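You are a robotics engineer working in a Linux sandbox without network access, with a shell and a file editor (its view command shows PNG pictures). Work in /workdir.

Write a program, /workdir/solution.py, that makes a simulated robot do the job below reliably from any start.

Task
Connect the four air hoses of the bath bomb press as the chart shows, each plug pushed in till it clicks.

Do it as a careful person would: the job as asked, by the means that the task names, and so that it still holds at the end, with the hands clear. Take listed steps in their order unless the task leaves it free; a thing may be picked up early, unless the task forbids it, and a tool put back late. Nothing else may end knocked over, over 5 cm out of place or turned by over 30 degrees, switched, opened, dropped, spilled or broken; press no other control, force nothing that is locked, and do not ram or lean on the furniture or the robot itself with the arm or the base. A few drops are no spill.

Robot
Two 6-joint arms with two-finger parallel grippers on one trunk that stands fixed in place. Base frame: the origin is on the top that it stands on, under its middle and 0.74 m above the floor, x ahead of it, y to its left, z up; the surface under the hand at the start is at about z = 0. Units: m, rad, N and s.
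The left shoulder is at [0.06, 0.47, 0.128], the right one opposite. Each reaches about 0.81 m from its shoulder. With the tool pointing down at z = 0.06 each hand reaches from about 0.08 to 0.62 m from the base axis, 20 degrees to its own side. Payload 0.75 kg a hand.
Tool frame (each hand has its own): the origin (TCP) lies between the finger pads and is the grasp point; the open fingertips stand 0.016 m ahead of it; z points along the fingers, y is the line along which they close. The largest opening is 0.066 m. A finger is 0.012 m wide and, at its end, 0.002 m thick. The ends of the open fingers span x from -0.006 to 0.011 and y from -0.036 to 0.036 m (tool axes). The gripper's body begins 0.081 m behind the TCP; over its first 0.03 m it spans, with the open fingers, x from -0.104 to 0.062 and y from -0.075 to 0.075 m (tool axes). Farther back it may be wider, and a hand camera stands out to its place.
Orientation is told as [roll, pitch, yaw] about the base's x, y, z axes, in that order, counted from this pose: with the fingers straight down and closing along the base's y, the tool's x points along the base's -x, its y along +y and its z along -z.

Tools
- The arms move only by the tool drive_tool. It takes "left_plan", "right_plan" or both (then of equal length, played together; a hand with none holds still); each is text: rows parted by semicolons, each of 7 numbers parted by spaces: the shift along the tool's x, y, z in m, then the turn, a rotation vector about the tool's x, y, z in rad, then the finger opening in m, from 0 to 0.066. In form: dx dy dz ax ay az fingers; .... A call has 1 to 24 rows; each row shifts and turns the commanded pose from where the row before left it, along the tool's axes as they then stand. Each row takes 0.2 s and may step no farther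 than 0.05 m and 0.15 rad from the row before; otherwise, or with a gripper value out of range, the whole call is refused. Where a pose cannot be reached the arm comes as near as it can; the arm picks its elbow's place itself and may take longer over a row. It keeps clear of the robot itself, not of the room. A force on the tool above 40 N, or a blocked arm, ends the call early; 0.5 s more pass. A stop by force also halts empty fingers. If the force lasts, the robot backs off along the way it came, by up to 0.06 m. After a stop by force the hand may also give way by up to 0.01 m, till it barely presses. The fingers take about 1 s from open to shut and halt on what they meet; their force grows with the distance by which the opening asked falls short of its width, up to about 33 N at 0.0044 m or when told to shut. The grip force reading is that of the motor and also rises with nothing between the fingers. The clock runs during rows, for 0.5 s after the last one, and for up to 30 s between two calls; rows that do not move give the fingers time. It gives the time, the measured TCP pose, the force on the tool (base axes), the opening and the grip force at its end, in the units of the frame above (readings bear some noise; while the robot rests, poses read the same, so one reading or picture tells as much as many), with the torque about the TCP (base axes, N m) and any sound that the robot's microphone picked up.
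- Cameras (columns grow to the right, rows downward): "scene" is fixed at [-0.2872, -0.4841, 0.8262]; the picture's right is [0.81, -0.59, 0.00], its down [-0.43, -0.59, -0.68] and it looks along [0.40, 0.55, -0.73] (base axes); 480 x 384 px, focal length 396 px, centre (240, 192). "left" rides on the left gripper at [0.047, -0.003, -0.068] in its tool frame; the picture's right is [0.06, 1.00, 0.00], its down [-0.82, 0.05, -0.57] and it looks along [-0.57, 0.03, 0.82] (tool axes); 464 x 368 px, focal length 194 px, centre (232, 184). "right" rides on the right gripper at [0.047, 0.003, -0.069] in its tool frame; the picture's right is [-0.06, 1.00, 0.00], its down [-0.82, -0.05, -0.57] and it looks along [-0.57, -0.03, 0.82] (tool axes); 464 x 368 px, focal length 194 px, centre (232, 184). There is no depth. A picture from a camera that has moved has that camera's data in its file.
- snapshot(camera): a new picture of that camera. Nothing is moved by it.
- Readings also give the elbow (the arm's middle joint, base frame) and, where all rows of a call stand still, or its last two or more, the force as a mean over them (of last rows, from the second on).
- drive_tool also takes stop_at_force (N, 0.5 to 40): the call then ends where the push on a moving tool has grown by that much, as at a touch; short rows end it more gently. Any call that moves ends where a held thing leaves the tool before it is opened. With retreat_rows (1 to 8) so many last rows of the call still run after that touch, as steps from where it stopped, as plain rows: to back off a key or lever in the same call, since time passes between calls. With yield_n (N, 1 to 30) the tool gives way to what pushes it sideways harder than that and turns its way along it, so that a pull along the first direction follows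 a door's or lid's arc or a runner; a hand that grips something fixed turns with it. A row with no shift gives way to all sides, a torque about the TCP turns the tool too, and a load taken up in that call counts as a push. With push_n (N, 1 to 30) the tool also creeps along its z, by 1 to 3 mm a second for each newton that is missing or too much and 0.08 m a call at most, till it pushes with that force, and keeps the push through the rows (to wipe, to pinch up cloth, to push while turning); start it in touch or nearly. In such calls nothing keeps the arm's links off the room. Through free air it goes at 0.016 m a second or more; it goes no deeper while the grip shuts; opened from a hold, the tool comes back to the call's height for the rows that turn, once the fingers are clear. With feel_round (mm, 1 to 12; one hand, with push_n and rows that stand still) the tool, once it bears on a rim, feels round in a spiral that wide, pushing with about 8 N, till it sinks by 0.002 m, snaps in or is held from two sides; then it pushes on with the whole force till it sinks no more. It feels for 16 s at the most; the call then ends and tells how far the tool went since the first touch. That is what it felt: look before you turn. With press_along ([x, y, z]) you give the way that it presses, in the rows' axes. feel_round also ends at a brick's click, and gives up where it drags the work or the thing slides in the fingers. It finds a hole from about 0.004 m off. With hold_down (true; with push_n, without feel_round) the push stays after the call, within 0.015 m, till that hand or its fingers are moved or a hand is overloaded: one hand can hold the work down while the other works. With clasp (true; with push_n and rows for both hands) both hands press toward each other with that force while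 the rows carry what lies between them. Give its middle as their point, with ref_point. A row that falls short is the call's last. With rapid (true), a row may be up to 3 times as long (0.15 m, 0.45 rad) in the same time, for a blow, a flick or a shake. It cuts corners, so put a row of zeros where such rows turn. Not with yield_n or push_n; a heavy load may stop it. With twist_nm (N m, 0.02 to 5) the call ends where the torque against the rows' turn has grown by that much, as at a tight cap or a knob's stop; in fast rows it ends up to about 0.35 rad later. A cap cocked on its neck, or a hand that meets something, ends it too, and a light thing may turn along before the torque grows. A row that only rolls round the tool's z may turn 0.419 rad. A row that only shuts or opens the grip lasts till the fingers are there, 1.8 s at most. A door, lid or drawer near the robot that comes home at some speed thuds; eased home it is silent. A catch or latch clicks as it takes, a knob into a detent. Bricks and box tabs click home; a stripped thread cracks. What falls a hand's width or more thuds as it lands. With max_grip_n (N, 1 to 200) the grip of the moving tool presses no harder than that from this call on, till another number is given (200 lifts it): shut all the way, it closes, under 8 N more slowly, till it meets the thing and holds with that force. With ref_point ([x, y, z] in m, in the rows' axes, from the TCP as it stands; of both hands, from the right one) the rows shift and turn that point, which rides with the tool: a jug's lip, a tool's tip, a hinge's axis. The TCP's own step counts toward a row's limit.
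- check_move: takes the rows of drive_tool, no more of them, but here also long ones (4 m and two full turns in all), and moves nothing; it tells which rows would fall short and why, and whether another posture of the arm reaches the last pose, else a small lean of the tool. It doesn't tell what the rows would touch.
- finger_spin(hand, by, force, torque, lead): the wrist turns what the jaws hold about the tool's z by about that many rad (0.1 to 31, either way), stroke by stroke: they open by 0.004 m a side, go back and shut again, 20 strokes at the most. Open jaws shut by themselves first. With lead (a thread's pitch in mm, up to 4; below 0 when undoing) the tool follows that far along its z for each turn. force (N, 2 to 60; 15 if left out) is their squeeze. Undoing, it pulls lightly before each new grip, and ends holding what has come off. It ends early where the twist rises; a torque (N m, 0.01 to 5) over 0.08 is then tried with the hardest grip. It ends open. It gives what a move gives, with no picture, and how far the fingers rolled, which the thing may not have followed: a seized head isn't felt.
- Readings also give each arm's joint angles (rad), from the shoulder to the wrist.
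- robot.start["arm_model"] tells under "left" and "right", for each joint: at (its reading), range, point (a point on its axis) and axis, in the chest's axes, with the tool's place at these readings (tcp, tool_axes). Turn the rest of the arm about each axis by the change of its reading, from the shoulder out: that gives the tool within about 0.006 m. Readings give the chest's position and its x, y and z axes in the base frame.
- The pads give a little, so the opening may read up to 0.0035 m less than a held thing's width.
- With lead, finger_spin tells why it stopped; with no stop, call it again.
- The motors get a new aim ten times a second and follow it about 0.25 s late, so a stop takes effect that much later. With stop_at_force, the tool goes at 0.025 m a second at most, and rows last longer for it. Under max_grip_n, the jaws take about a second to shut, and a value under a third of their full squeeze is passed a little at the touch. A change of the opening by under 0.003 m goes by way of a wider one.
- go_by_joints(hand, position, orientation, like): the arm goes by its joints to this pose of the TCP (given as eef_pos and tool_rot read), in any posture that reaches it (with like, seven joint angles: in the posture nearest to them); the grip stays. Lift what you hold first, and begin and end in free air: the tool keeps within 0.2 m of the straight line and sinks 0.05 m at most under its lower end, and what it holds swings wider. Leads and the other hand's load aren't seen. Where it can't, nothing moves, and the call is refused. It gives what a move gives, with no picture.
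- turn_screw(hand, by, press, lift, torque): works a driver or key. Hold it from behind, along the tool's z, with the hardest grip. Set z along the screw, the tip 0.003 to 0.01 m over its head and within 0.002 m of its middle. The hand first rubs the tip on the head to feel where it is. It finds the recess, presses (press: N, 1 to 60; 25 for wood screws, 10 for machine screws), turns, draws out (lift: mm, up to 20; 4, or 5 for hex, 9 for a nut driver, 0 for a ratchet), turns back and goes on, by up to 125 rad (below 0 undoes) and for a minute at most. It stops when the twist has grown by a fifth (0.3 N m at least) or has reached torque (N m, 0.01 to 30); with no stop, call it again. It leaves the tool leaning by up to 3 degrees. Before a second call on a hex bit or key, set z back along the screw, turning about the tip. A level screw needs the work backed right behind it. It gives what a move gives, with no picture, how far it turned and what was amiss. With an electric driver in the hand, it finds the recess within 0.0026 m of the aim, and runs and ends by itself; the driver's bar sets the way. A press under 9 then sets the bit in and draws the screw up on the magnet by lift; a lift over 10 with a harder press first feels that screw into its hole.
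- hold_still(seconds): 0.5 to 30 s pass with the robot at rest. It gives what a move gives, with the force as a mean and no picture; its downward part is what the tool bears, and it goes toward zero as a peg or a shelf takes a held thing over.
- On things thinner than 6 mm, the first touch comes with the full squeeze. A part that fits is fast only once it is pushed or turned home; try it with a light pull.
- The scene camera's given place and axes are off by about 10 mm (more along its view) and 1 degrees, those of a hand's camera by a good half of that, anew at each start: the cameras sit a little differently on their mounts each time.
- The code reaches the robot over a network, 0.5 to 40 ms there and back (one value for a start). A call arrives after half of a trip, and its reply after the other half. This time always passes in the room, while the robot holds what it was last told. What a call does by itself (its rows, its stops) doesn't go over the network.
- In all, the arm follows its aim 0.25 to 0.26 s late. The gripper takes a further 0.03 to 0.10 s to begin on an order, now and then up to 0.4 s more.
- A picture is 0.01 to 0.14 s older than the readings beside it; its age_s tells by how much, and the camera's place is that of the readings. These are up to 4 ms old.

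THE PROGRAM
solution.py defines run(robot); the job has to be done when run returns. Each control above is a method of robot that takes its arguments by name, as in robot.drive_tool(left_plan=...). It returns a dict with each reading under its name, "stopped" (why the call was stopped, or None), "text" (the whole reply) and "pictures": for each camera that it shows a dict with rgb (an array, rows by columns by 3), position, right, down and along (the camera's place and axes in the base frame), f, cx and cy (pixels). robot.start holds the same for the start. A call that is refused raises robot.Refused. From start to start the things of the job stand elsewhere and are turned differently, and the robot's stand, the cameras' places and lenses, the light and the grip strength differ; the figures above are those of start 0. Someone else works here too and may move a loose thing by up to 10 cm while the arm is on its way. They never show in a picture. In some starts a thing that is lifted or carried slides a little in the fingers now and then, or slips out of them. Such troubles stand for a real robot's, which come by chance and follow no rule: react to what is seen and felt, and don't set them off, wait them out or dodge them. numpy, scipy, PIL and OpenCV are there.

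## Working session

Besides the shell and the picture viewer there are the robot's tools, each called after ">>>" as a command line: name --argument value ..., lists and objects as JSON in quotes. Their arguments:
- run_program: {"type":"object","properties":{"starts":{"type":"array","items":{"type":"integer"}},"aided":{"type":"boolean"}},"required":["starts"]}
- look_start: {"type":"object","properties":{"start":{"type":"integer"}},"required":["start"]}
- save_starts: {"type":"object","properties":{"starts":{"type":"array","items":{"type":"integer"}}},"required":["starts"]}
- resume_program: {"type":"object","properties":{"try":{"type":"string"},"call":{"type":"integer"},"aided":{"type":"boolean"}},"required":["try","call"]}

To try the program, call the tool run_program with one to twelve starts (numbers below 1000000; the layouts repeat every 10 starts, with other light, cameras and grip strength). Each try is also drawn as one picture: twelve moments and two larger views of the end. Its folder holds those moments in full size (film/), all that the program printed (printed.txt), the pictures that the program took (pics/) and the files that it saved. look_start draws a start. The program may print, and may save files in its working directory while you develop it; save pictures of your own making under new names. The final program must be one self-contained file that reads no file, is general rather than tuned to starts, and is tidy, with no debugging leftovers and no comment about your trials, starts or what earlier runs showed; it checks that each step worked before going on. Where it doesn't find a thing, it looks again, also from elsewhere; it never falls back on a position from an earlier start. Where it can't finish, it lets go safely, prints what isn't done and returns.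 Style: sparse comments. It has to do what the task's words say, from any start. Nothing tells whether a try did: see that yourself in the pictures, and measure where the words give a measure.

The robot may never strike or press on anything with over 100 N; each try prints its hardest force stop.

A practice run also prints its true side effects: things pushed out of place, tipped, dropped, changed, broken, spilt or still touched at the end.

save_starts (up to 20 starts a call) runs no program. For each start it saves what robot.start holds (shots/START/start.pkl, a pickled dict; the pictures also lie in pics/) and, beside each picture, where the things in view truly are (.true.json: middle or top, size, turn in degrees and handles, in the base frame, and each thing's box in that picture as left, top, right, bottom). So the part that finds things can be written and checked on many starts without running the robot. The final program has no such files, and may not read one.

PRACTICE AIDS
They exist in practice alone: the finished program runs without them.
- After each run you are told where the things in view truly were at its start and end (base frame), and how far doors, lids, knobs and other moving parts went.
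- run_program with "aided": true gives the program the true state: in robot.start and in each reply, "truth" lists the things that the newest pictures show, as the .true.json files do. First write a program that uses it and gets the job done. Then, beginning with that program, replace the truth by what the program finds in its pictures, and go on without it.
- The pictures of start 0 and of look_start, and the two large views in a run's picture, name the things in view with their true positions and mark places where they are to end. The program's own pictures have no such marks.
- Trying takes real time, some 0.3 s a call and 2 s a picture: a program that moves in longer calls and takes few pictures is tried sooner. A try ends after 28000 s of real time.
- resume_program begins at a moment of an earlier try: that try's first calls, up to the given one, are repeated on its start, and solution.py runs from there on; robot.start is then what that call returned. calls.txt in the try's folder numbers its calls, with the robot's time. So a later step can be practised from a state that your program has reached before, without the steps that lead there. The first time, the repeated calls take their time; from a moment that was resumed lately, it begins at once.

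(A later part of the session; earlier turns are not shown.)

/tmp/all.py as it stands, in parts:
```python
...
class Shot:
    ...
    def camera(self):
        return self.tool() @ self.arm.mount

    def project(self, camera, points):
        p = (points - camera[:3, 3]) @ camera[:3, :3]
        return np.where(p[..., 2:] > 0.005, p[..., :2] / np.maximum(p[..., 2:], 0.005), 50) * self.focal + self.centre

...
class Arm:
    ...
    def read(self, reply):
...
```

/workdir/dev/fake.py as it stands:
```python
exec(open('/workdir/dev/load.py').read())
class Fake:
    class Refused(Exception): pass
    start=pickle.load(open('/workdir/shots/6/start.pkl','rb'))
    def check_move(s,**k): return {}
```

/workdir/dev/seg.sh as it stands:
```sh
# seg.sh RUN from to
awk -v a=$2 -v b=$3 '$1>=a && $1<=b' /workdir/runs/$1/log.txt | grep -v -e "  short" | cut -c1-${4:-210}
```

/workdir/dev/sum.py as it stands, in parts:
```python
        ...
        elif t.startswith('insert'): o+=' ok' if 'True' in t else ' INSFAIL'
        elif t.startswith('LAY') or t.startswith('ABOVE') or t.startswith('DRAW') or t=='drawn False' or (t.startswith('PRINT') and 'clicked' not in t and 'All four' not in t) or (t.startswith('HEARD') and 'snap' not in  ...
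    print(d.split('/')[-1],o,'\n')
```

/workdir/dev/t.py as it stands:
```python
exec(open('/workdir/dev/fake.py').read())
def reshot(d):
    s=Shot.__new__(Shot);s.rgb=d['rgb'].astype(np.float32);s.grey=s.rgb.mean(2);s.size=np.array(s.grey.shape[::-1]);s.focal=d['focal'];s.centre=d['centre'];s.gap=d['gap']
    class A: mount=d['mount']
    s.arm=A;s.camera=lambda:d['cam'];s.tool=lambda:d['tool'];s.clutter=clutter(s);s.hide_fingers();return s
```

View /workdir/dev/a.png

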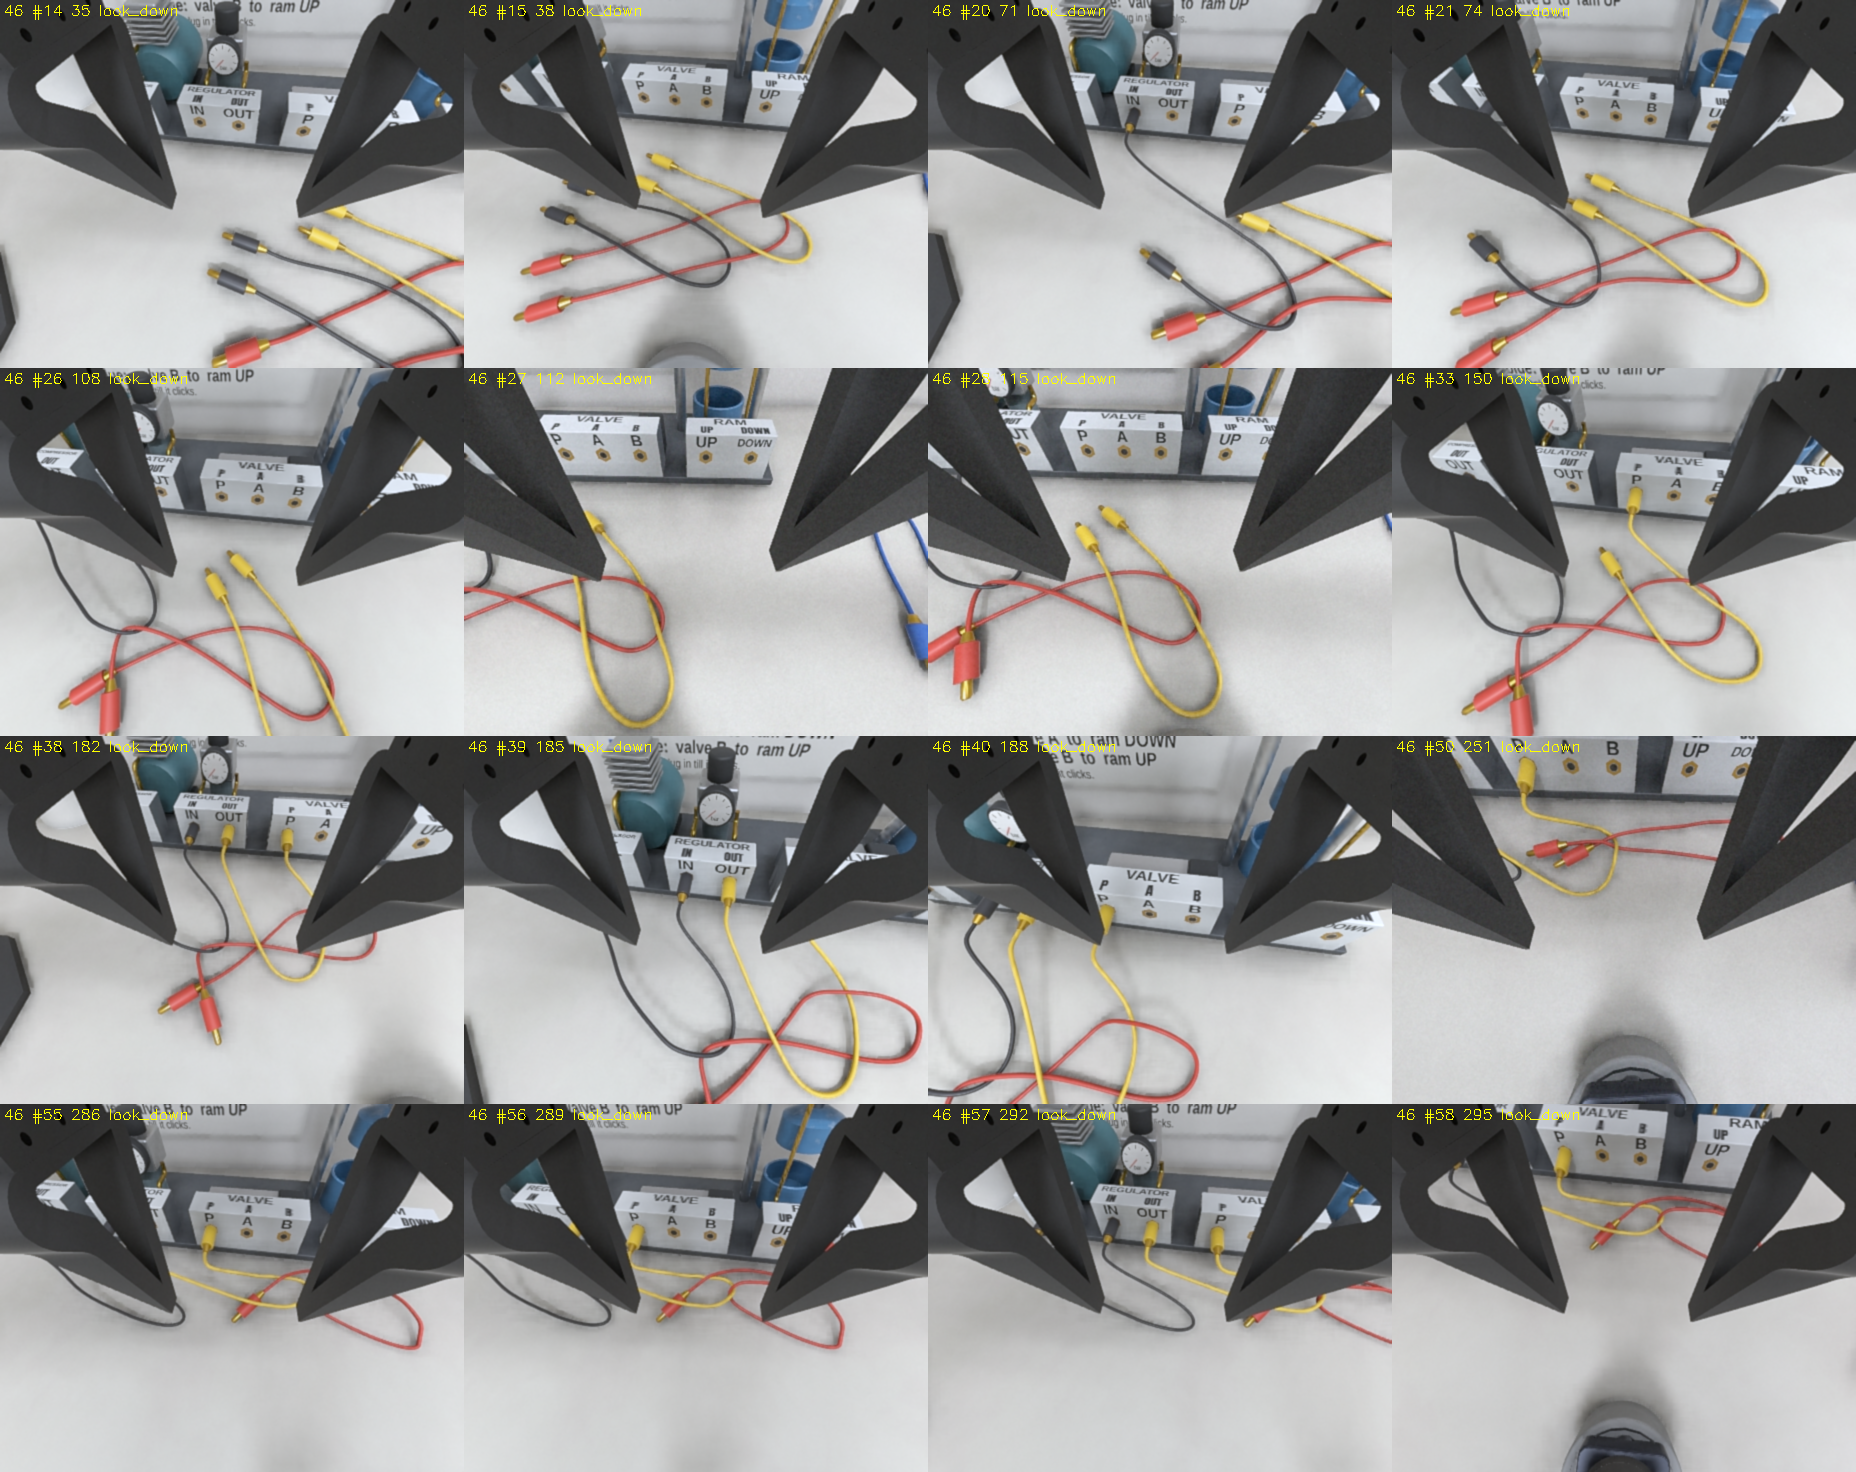

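```bash
cd /workdir && for r in runs/02[2-9]_* runs/030_* runs/033_*; do [ -f $r/log.txt ] || continue; [ $r = runs/033_start646 ] && continue; grep -v "creep\|bear\|fit #\|  held\|at mouth\|room\|  short\|  port\|PRINT.*stopped\|  hose\|pinned" $r/log.txt | grep -B3 "STOPPED.*force\|HEARD pop" | grep -v "^--" | sed 's/(the readings.*//; s/; the commanded.*//; s/stopped in row [0-9]* //; s/the force on the tool//' | cut -c1-90 | sed "s/^/${r#runs\/} /" ; done | grep "STOPPED\|pop\|take\|DRAW\|LAY" | head -70; echo; grep -c "take.*hose" runs/02[2-9]_*/log.txt runs/030_*/log.txt runs/033_*/log.txt | awk -F: '{s+=$2} END {print s, "hose takes"}'
```

```text
023_start40 580 take left (201.0 100.5 7.4 y52 p0.0) -20 25 plug 3.5
023_start40 590 STOPPED (left hand):  changed by as much as was asked
023_start40 606 take right (196.5 96.0 7.4 y45 p0.0) -10 25 plug 3.5
023_start40 617 STOPPED (right hand):  changed by as much as was asked
023_start40 753 take right (177.0 64.5 7.4 y52 p0.0) 0 25 plug 3.5
023_start40 764 HEARD pop
026_start66 256 DRAW OUT
026_start66 258 take right (253.4 -196.4 3.0 y38 p-0.0) 0 20 hose 0.5
026_start66 268 STOPPED (right hand):  passed its limit at 47 N 
026_start66 334 DRAW OUT
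026_start66 336 take right (247.7 -174.4 3.0 y119 p0.0) 0 0 hose 0.2
026_start66 347 STOPPED (right hand):  passed its limit at 53 N 
026_start66 358 DRAW OUT
026_start66 360 take right (237.9 -157.8 3.0 y119 p0.0) 0 0 hose 0.0
026_start66 372 STOPPED (right hand):  passed its limit at 51 N 
026_start66 408 take right (97.5 -258.0 7.4 y165 p0.0) -10 32 plug 5.3
026_start66 417 STOPPED (right hand):  passed its limit at 42 N 
026_start66 431 take right (88.5 -297.0 7.4 y165 p0.0) 20 25 plug 6.6
026_start66 441 STOPPED (right hand):  passed its limit at 45 N 
026_start66 485 take right (88.5 -298.5 7.4 y165 p0.0) 20 25 plug 6.6
026_start66 495 STOPPED (right hand):  passed its limit at 47 N 
026_start66 534 LAY ASIDE
026_start66 540 take right (140.6 -267.2 3.0 y169 p0.0) 0 0 hose 2.1
026_start66 550 STOPPED (right hand):  passed its limit at 46 N 
026_start66 561 LAY ASIDE
026_start66 571 take right (160.0 -270.2 3.0 y173 p0.0) 0 0 hose 2.6
026_start66 582 STOPPED (right hand):  passed its limit at 49 N 
026_start66 621 DRAW OUT
026_start66 623 take right (230.2 -137.7 3.0 y115 p0.0) 0 0 hose 0.0
026_start66 635 STOPPED (right hand):  passed its limit at 46 N 
026_start66 641 DRAW OUT
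026_start66 643 take right (225.1 -117.0 3.0 y111 p0.0) 0 0 hose 0.0
026_start66 655 STOPPED (right hand):  passed its limit at 44 N 
026_start66 664 DRAW OUT
026_start66 666 take right (219.9 -99.6 3.0 y111 p0.0) 0 0 hose 0.0
026_start66 679 STOPPED (right hand):  passed its limit at 44 N 
026_start66 711 DRAW OUT
026_start66 713 take right (201.9 -32.0 3.0 y95 p0.0) 0 0 hose 0.0
026_start66 725 STOPPED (right hand):  passed its limit at 40 N 
026_start66 731 DRAW OUT
026_start66 733 take right (266.2 -198.2 3.0 y111 p0.0) 180 0 hose 2.5
026_start66 743 STOPPED (right hand):  passed its limit at 42 N 
026_start66 777 DRAW OUT
026_start66 779 take right (234.0 -134.0 3.0 y115 p0.0) 180 0 hose 2.5
026_start66 790 STOPPED (right hand):  passed its limit at 40 N 
026_start66 802 LAY ASIDE
026_start66 822 take right (179.8 -273.4 3.0 y169 p0.0) 0 0 hose 3.1
026_start66 834 STOPPED (right hand):  passed its limit at 47 N 
026_start66 845 LAY ASIDE
026_start66 867 take right (158.7 -315.5 3.0 y161 p-0.0) 0 20 hose 3.4
026_start66 878 STOPPED (right hand):  passed its limit at 42 N 
026_start66 889 LAY ASIDE
026_start66 904 take right (178.9 -324.1 3.0 y161 p-0.0) 180 0 hose 3.4
026_start66 913 STOPPED (right hand):  passed its limit at 55 N 
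026_start66 923 LAY ASIDE
026_start66 937 take right (199.2 -277.9 3.0 y169 p0.0) 0 0 hose 3.6
026_start66 947 STOPPED (right hand):  passed its limit at 44 N 
026_start66 958 LAY ASIDE
026_start66 972 take right (198.0 -328.5 3.0 y161 p-0.0) 0 0 hose 4.1
026_start66 984 STOPPED (right hand):  passed its limit at 46 N 
026_start66 995 LAY ASIDE
026_start66 1009 take right (219.0 -283.2 3.0 y165 p0.0) 0 0 hose 4.1
026_start66 1019 STOPPED (right hand):  passed its limit at 44 N 
026_start66 1030 LAY ASIDE
026_start66 1044 take right (217.5 -334.3 3.0 y169 p0.0) 0 0 hose 4.3
026_start66 1054 STOPPED (right hand):  passed its limit at 46 N 
026_start66 1065 LAY ASIDE
026_start66 1079 take right (140.4 -266.5 3.0 y169 p0.0) 180 0 hose 4.6
026_start66 1089 STOPPED (right hand):  passed its limit at 44 N 
026_start66 1119 DRAW OUT

191 hose takes
```

```bash
cd /workdir && grep -v "creep\|bear\|fit #\|  held\|at mouth\|room\|  short\|  port" runs/033_start208/log.txt | grep -B12 -A8 "STOPPED" | cut -c1-170 | head -60
```

```text
277 take right (76.5 -63.0 7.4 y98 p0.0) 0 25 plug 4.2
285 pick (x5.9 y-0.0 z12.2 tilt23.9 yaw0.0) 0.0136 [-1.4 -2.4  6.2]
286     guarded 23 409.7 [[-0.7, 1.6, 2.4]]
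302 HEARD snap
305   pushed True
305 insert True
305 PRINT red plug clicked into valve A
313 find #60 blue ['0.87(58.5 -238.5 7.4 y165 p0.0)', '0.86(55.5 -255.0 7.4 y165 p0.0)'] []
319   pinned None 17 (58.5 -238.5 7.4 y165 p0.0)
319   pinned None 17 (55.5 -255.0 7.4 y165 p0.0)
321 choose ('right', '(58.5 -238.5 7.4 y165 p0.0)', -30, 6)
321 take right (58.5 -238.5 7.4 y165 p0.0) -30 32 plug 6.9
331 STOPPED stopped in row 3 (right hand): the force on the tool passed its limit at 47 N (the readings are from after the stop); the commanded pose is now the measured o
331 PRINT blue stuck: stopped in row 3 (right hand): the force on the tool passed its limit at 47 N (the readings are from after the stop); the commanded pose is now the 
335 find #66 blue ['0.84(61.5 -255.0 7.4 y165 p0.0)', '0.89(61.5 -237.0 7.4 y165 p0.0)'] []
341   pinned None 16 (61.5 -255.0 7.4 y165 p0.0)
341   pinned None 17 (61.5 -237.0 7.4 y165 p0.0)
343 choose ('right', '(61.5 -255.0 7.4 y165 p0.0)', -30, 5)
343 take right (61.5 -255.0 7.4 y165 p0.0) -30 25 plug 6.8
353 pick None 0.0282 [ 2.1 -1.9 14.5]
389 find #82 blue ['0.91(24.0 -232.5 7.4 y158 p0.0)'] []
```

```bash
cd /workdir && for r in runs/024_* runs/025_* runs/02[6-9]_* runs/030_* ; do [ -f $r/log.txt ] || continue; [ $r = runs/026_start66 ] && continue; grep -v "creep\|bear\|fit #\|  held\|at mouth\|room\|  short\|  port\|PRINT.*stopped\|  hose\|pinned" $r/log.txt | grep -B3 "STOPPED.*force\|HEARD pop" | grep -v "^--" | sed 's/(the readings.*//; s/; the commanded.*//; s/stopped in row [0-9]* //; s/the force on the tool//' | cut -c1-90 | sed "s/^/${r#runs\/} /" ; done | grep "STOPPED\|pop\|take" | head -40; bash dev/seg.sh 033_start208 321 333 120
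```

```text
027_start24 293 take right (188.1 -216.0 3.0 y172 p-0.0) 0 0 hose 0.0
027_start24 305 STOPPED (right hand):  changed by as much as was asked
027_start66 398 take right (275.7 0.9 3.0 y127 p-0.0) 180 20 hose 2.0
027_start66 411 STOPPED (right hand):  passed its limit at 40 N 
030_start120566 321 take left (254.5 -4.2 3.0 y79 p-0.0) 0 0 hose 3.2
030_start120566 335 STOPPED (left hand):  passed its limit at 40 N 
030_start120566 352 take left (274.5 22.5 7.4 y82 p0.0) -15 5 plug 7.3
030_start120566 364 STOPPED (left hand):  changed by as much as was asked
030_start120566 433 take left (251.8 -27.5 3.0 y59 p-0.0) 0 0 hose 2.8
030_start120566 448 HEARD pop
030_start120566 599 take right (127.6 -195.5 3.0 y56 p-0.0) 0 0 hose 0.0
030_start120566 610 STOPPED (right hand):  changed by as much as was asked
030_start913 388 take right (194.6 -318.4 3.0 y-128 p0.0) 180 0 hose 2.6
030_start913 401 STOPPED (right hand):  passed its limit at 40 N 
321 choose ('right', '(58.5 -238.5 7.4 y165 p0.0)', -30, 6)
321 take right (58.5 -238.5 7.4 y165 p0.0) -30 32 plug 6.9
323   fit #63 (57.8 -236.3 3.3 y167 p-2.7) 0.81 []
323   room 0.95 [3. 0.] 40.2
324     creep [-0.6  0.6  0.3  0.1  0.1  0.4] [ 1.7 -0.9  2.7]
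325   fit #64 (60.8 -238.2 6.4 y168 p0.5) 0.78 []
328     creep [-1.7  2.6  2.4  0.8  0.3  0.3] [-4.4  1.5 12. ]
329   fit #65 (61.0 -238.4 6.7 y169 p1.0) 0.74 []
331 STOPPED stopped in row 3 (right hand): the force on the tool passed its limit at 47 N (the readings are from after t
331 PRINT blue stuck: stopped in row 3 (right hand): the force on the tool passed its limit at 47 N (the readings are fr
```

```bash
cd /workdir && python3 - <<'E'
exec(open('/workdir/dev/t.py').read())
ims=[]
for run,k,c0 in (('033_start646',50,(.24,.02)),('030_start120566',46,(.21,.02)),('033_start646',69,None),('033_start646',70,None),('033_start646',71,None),('033_start646',72,None)):
    d=pickle.load(open(f'/workdir/runs/{run}/shots.pkl','rb'))[k];s=reshot(d)
    c=s.project(s.camera(),np.array([[*c0,.005]]))[0].round().astype(int) if c0 else np.array([262,160])
    w,h=(60,45) if c0 else (120,90)
    im=(np.clip(s.rgb[...,::-1]*.85,0,1)*255).astype(np.uint8)[c[1]-h:c[1]+h,c[0]-w:c[0]+w]
    ims.append(cv2.resize(im,(480,360),interpolation=cv2.INTER_CUBIC)[::-1,::-1])
cv2.imwrite('/workdir/dev/a.png',np.vstack([np.hstack(ims[:3]),np.hstack(ims[3:])]))
E
```

```text
(no output)
```

View /workdir/dev/a.png

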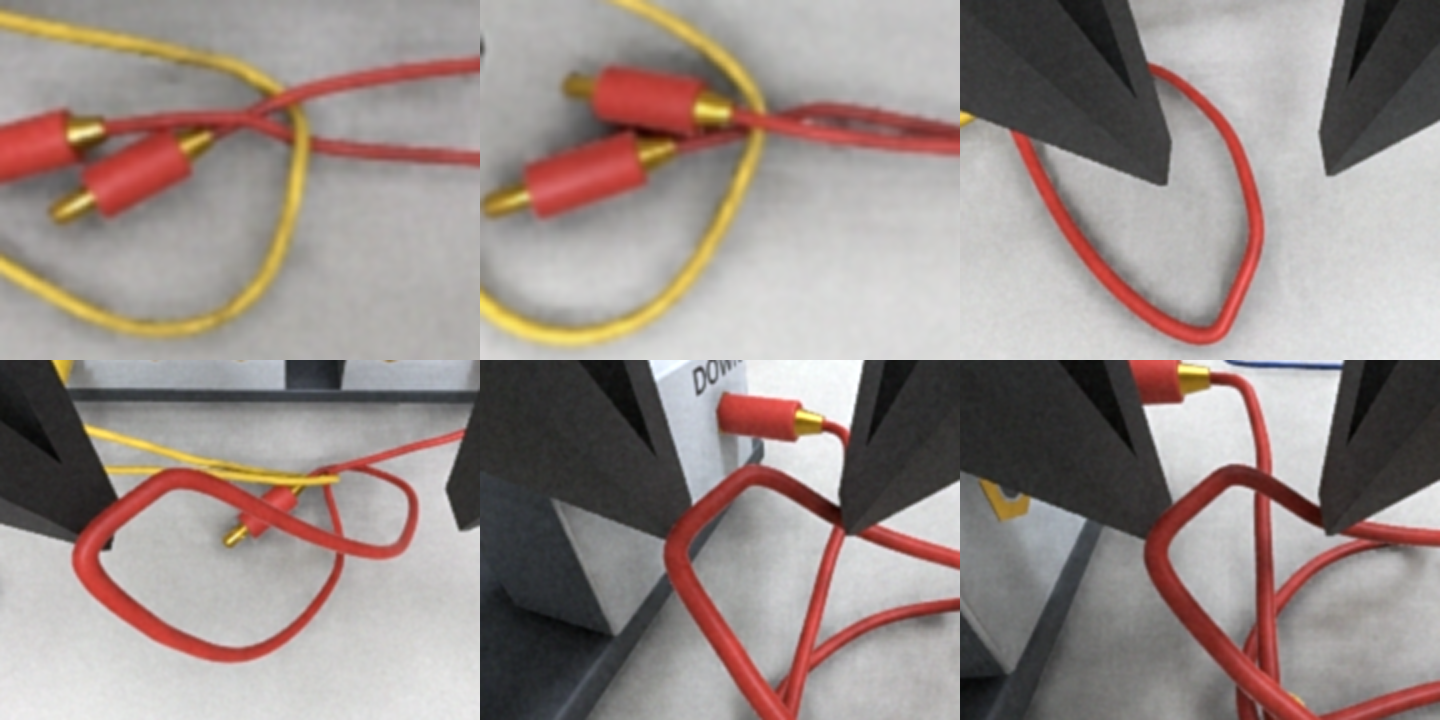

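```bash
cd /workdir && for r in 033_start206 033_start316 033_start426 033_start536 028_start126 027_start66; do echo "== $r"; grep -v "creep\|bear\|fit #\|  held\|at mouth\|room\|  short\|  port\|guarded\|  hose\|HEARD snap\|pushed\|insert\|checked\|choose\|drawn True" runs/$r/log.txt | sed -n '/find.*red/,/find.*blue/p' | sed 's/ p-*0.0//g; s/ 7.4//g' | cut -c1-110 | head -24; done
```

```text
== 033_start206
177 find #39 red ['1.00(102.0 174.0 y-165)', '0.97(121.5 204.0 y120)'] []
183   pinned None 3 (102.0 174.0 y-165)
183   pinned 7 23 (121.5 204.0 y120)
183 DRAW OUT
186 take right (193.7 -16.4 3.0 y36) 0 0 hose 0.0
198 pick (x4.5 y-0.4 z14.1 tilt0.2 yaw-0.0) 0.0017 [ 0.4 -1.1 10.8]
200 set down (219.4 -212.8 16.6 y36) 0.0017
212 find #46 red ['0.93(232.5 34.5 y90)', '0.88(210.0 37.5 y112)'] []
212   pinned 0 23 (232.5 34.5 y90)
212   pinned 1 10 (210.0 37.5 y112)
212 DRAW OUT
215 take right (194.7 -203.6 3.0 y106) 0 0 hose 0.0
225 pick (x3.3 y-0.2 z13.6 tilt-0.3 yaw-0.3) 0.002 [-0.4 -0.3 13.1]
227 set down (173.0 -314.9 16.6 y106) 0.002
241 find #52 red ['1.00(199.5 -72.0 y105)', '1.00(231.0 -73.5 y68)'] []
244   pinned None 23 (199.5 -72.0 y105)
244   pinned None 23 (231.0 -73.5 y68)
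246 take right (231.0 -73.5 y68) -10 32 plug 2.7
255 pick (x4.8 y-0.0 z14.1 tilt32.0 yaw0.0) 0.0136 [-1.6  0.2  2.9]
271 PRINT red plug clicked into ram DOWN
276 find #58 red ['1.00(195.0 -67.5 y105)'] []
276   pinned None 22 (195.0 -67.5 y105)
278 take right (195.0 -67.5 y105) -20 25 plug 6.5
287 pick (x4.0 y0.0 z13.5 tilt22.9 yaw0.0) 0.0136 [-0.2  2.5  5.2]
== 033_start316
184 find #38 red ['1.00(97.5 175.5 y-150)', '0.92(112.5 208.5 y128)'] []
190   pinned None 4 (97.5 175.5 y-150)
190   pinned 7 23 (112.5 208.5 y128)
190 DRAW OUT
193 take right (191.3 -3.3 3.0 y35) 0 0 hose 0.0
205 pick (x3.2 y-0.2 z14.0 tilt-0.0 yaw-0.2) 0.0018 [ 0.1  1.9 12.3]
207 set down (216.6 -202.9 16.6 y35) 0.0016
219 find #45 red ['0.94(210.0 55.5 y112)', '0.86(231.0 34.5 y90)'] []
219   pinned 2 11 (210.0 55.5 y112)
219   pinned 0 8 (231.0 34.5 y90)
219 DRAW OUT
222 take right (232.3 -74.6 3.0 y97) 0 0 hose 0.4
233 pick (x4.0 y2.5 z13.8 tilt-0.0 yaw-0.2) 0.0023 [-1.9 -2.8 13.1]
235 set down (237.8 -205.0 16.6 y97) 0.0021
240 find #48 red ['0.94(252.0 -99.0 y90)', '0.92(213.0 54.0 y105)'] []
240   pinned None 23 (252.0 -99.0 y90)
240   pinned 0 23 (213.0 54.0 y105)
240 DRAW OUT
242 take right (157.0 -178.7 3.0 y65) 0 0 hose 0.0
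252 pick (x4.2 y0.4 z13.8 tilt0.2 yaw0.2) 0.0023 [-2.6  1.6 13.2]
254 set down (119.3 -291.3 16.6 y65) 0.0023
265 find #53 red ['1.00(181.5 -58.5 y98)', '1.00(229.5 -133.5 y60)'] []
265   pinned None 19 (181.5 -58.5 y98)
265   pinned None 22 (229.5 -133.5 y60)
== 033_start426
177 find #38 red ['1.00(97.5 178.5 y-150)', '0.99(115.5 213.0 y120)'] []
183   pinned None 3 (97.5 178.5 y-150)
183   pinned 7 23 (115.5 213.0 y120)
183 DRAW OUT
186 take right (187.9 -3.7 3.0 y32) 0 0 hose 0.0
199 pick (x4.0 y-0.5 z14.5 tilt0.0 yaw0.0) 0.0018 [ 0.4 -0.8  9.6]
201 set down (209.3 -202.4 16.6 y32) 0.0017
213 find #45 red ['1.00(220.5 -25.5 y105)', '1.00(253.5 -6.0 y90)'] []
213   pinned 0 2 (220.5 -25.5 y105)
213   pinned None 4 (253.5 -6.0 y90)
213 DRAW OUT
213 drawn False
216 take right (253.5 -6.0 y90) -20 32 plug 4.1
226 pick (x1.4 y0.0 z14.9 tilt37.9 yaw0.0) 0.0134 [1.7 0.8 3.7]
241 PRINT red plug clicked into ram DOWN
246 find #50 red ['1.00(222.0 -25.5 y105)'] []
246   pinned 0 23 (222.0 -25.5 y105)
246 DRAW OUT
248 take right (173.7 -225.4 3.0 y93) 0 0 hose 0.0
258 pick (x3.9 y-1.4 z14.2 tilt0.0 yaw-0.2) 0.0026 [-4.1  0.2 15.2]
260 set down (135.8 -333.6 16.6 y93) 0.0023
265 find #53 red ['1.00(172.5 -136.5 y98)'] []
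268   pinned None 20 (172.5 -136.5 y98)
270 take right (172.5 -136.5 y98) -20 25 plug 6.3
== 033_start536
181 find #38 red ['1.00(100.5 177.0 y-158)', '0.97(115.5 207.0 y120)'] []
187   pinned None 3 (100.5 177.0 y-158)
187   pinned 6 23 (115.5 207.0 y120)
187 DRAW OUT
190 take right (195.4 -8.2 3.0 y44) 0 0 hose 0.1
203 pick (x4.4 y-0.2 z14.5 tilt0.2 yaw0.0) 0.0019 [-0.9 -3.  10. ]
205 set down (233.3 -195.7 16.6 y44) 0.0019
217 find #45 red ['0.94(220.5 52.5 y120)', '0.84(243.0 48.0 y75)'] []
217   pinned None 16 (220.5 52.5 y120)
217   pinned None 10 (243.0 48.0 y75)
219 take left (220.5 52.5 y120) -30 25 plug 5.4
228 pick (x5.6 y-0.0 z11.3 tilt27.4 yaw0.0) 0.0137 [ 1.  -5.4  4.8]
244 PRINT red plug clicked into valve A
255 find #52 red ['0.90(259.5 94.5 y82)'] []
258   pinned None 0 (259.5 94.5 y82)
261 take right (259.5 94.5 y82) -20 32 plug 3.8
271 pick (x3.6 y-0.0 z16.1 tilt41.2 yaw0.0) 0.0137 [-5.2 -9.5  6.1]
290 PRINT red plug clicked into ram DOWN
295 find #58 blue ['1.00(90.0 -297.0 y165)', '1.00(99.0 -256.5 y165)'] []
== 028_start126
182 find #39 red ['1.00(97.5 178.5 y-150)', '0.95(115.5 213.0 y120)'] []
185   pinned None 3 (97.5 178.5 y-150)
185   pinned 7 18 (115.5 213.0 y120)
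185 DRAW OUT
188 take right (220.5 41.0 3.0 y96) 0 0 hose 0.3
202 pick None 0.0004 [-4.7 -4.6 10.4]
208 find #43 red ['1.00(97.5 177.0 y-158)', '0.99(117.0 213.0 y120)'] []
214   pinned None 3 (97.5 177.0 y-158)
214   pinned 7 23 (117.0 213.0 y120)
214 DRAW OUT
217 take right (190.0 -5.7 3.0 y36) 0 0 hose 0.0
230 pick (x3.5 y0.2 z14.4 tilt-0.0 yaw-0.2) 0.0015 [-1.2 -1.4  8.2]
232 set down (212.8 -202.2 16.6 y36) 0.0015
246 find #51 red ['0.87(231.0 37.5 y112)', '0.76(234.0 70.5 y105)'] []
249   pinned None 21 (231.0 37.5 y112)
249   pinned 0 18 (234.0 70.5 y105)
249 DRAW OUT
254 take right (234.8 -131.8 3.0 y85) 180 0 hose 0.2
256 pick None 0.03 [0.5 1.9 2.3]
261 find #54 red ['0.93(232.5 73.5 y98)', '0.95(231.0 37.5 y105)'] []
268   pinned 0 23 (232.5 73.5 y98)
268   pinned None 22 (231.0 37.5 y105)
268 DRAW OUT
270 take right (222.4 -178.1 3.0 y74) 0 0 hose 0.0
== 027_start66
232 find #52 red ['1.00(102.0 171.0 y-158)', '0.94(117.0 201.0 y128)'] []
238   pinned None 4 (102.0 171.0 y-158)
238   pinned 5 23 (117.0 201.0 y128)
238 DRAW OUT
241 take right (195.3 -15.2 3.0 y35) 0 0 hose 0.0
254 pick (x3.1 y-0.8 z14.0 tilt0.1 yaw-0.2) 0.002 [ 0.1 -1.   8.6]
256 set down (234.8 -193.0 16.6 y35) 0.0018
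271 find #60 red ['0.99(246.0 76.5 y98)', '0.88(232.5 52.5 y120)'] []
274   pinned None 23 (246.0 76.5 y98)
274   pinned None 11 (232.5 52.5 y120)
277 take right (246.0 76.5 y98) -20 32 plug 4.2
288 pick (x4.3 y0.0 z13.9 tilt38.2 yaw0.0) 0.0132 [-0.8 -3.3  3. ]
306 PRINT red plug clicked into ram DOWN
308 DRAW INTO SIGHT
317 DRAW OUT
317 drawn False
317 PRINT red stuck: no loose plug was seen
320 find #70 blue ['1.00(99.0 -255.0 y165)', '1.00(90.0 -297.0 y165)'] []
395 find #88 red ['1.00(231.0 46.5 y135)'] []
395   pinned 0 8 (231.0 46.5 y135)
395 DRAW OUT
398 take right (275.7 0.9 3.0 y127) 180 20 hose 2.0
410 pick (x4.0 y2.1 z15.5 tilt-19.8 yaw0.0) 0.0026 [-3.  -3.1  9.5]
411 STOPPED stopped in row 5 (right hand): the force on the tool passed its limit at 40 N (the readings are fr
```

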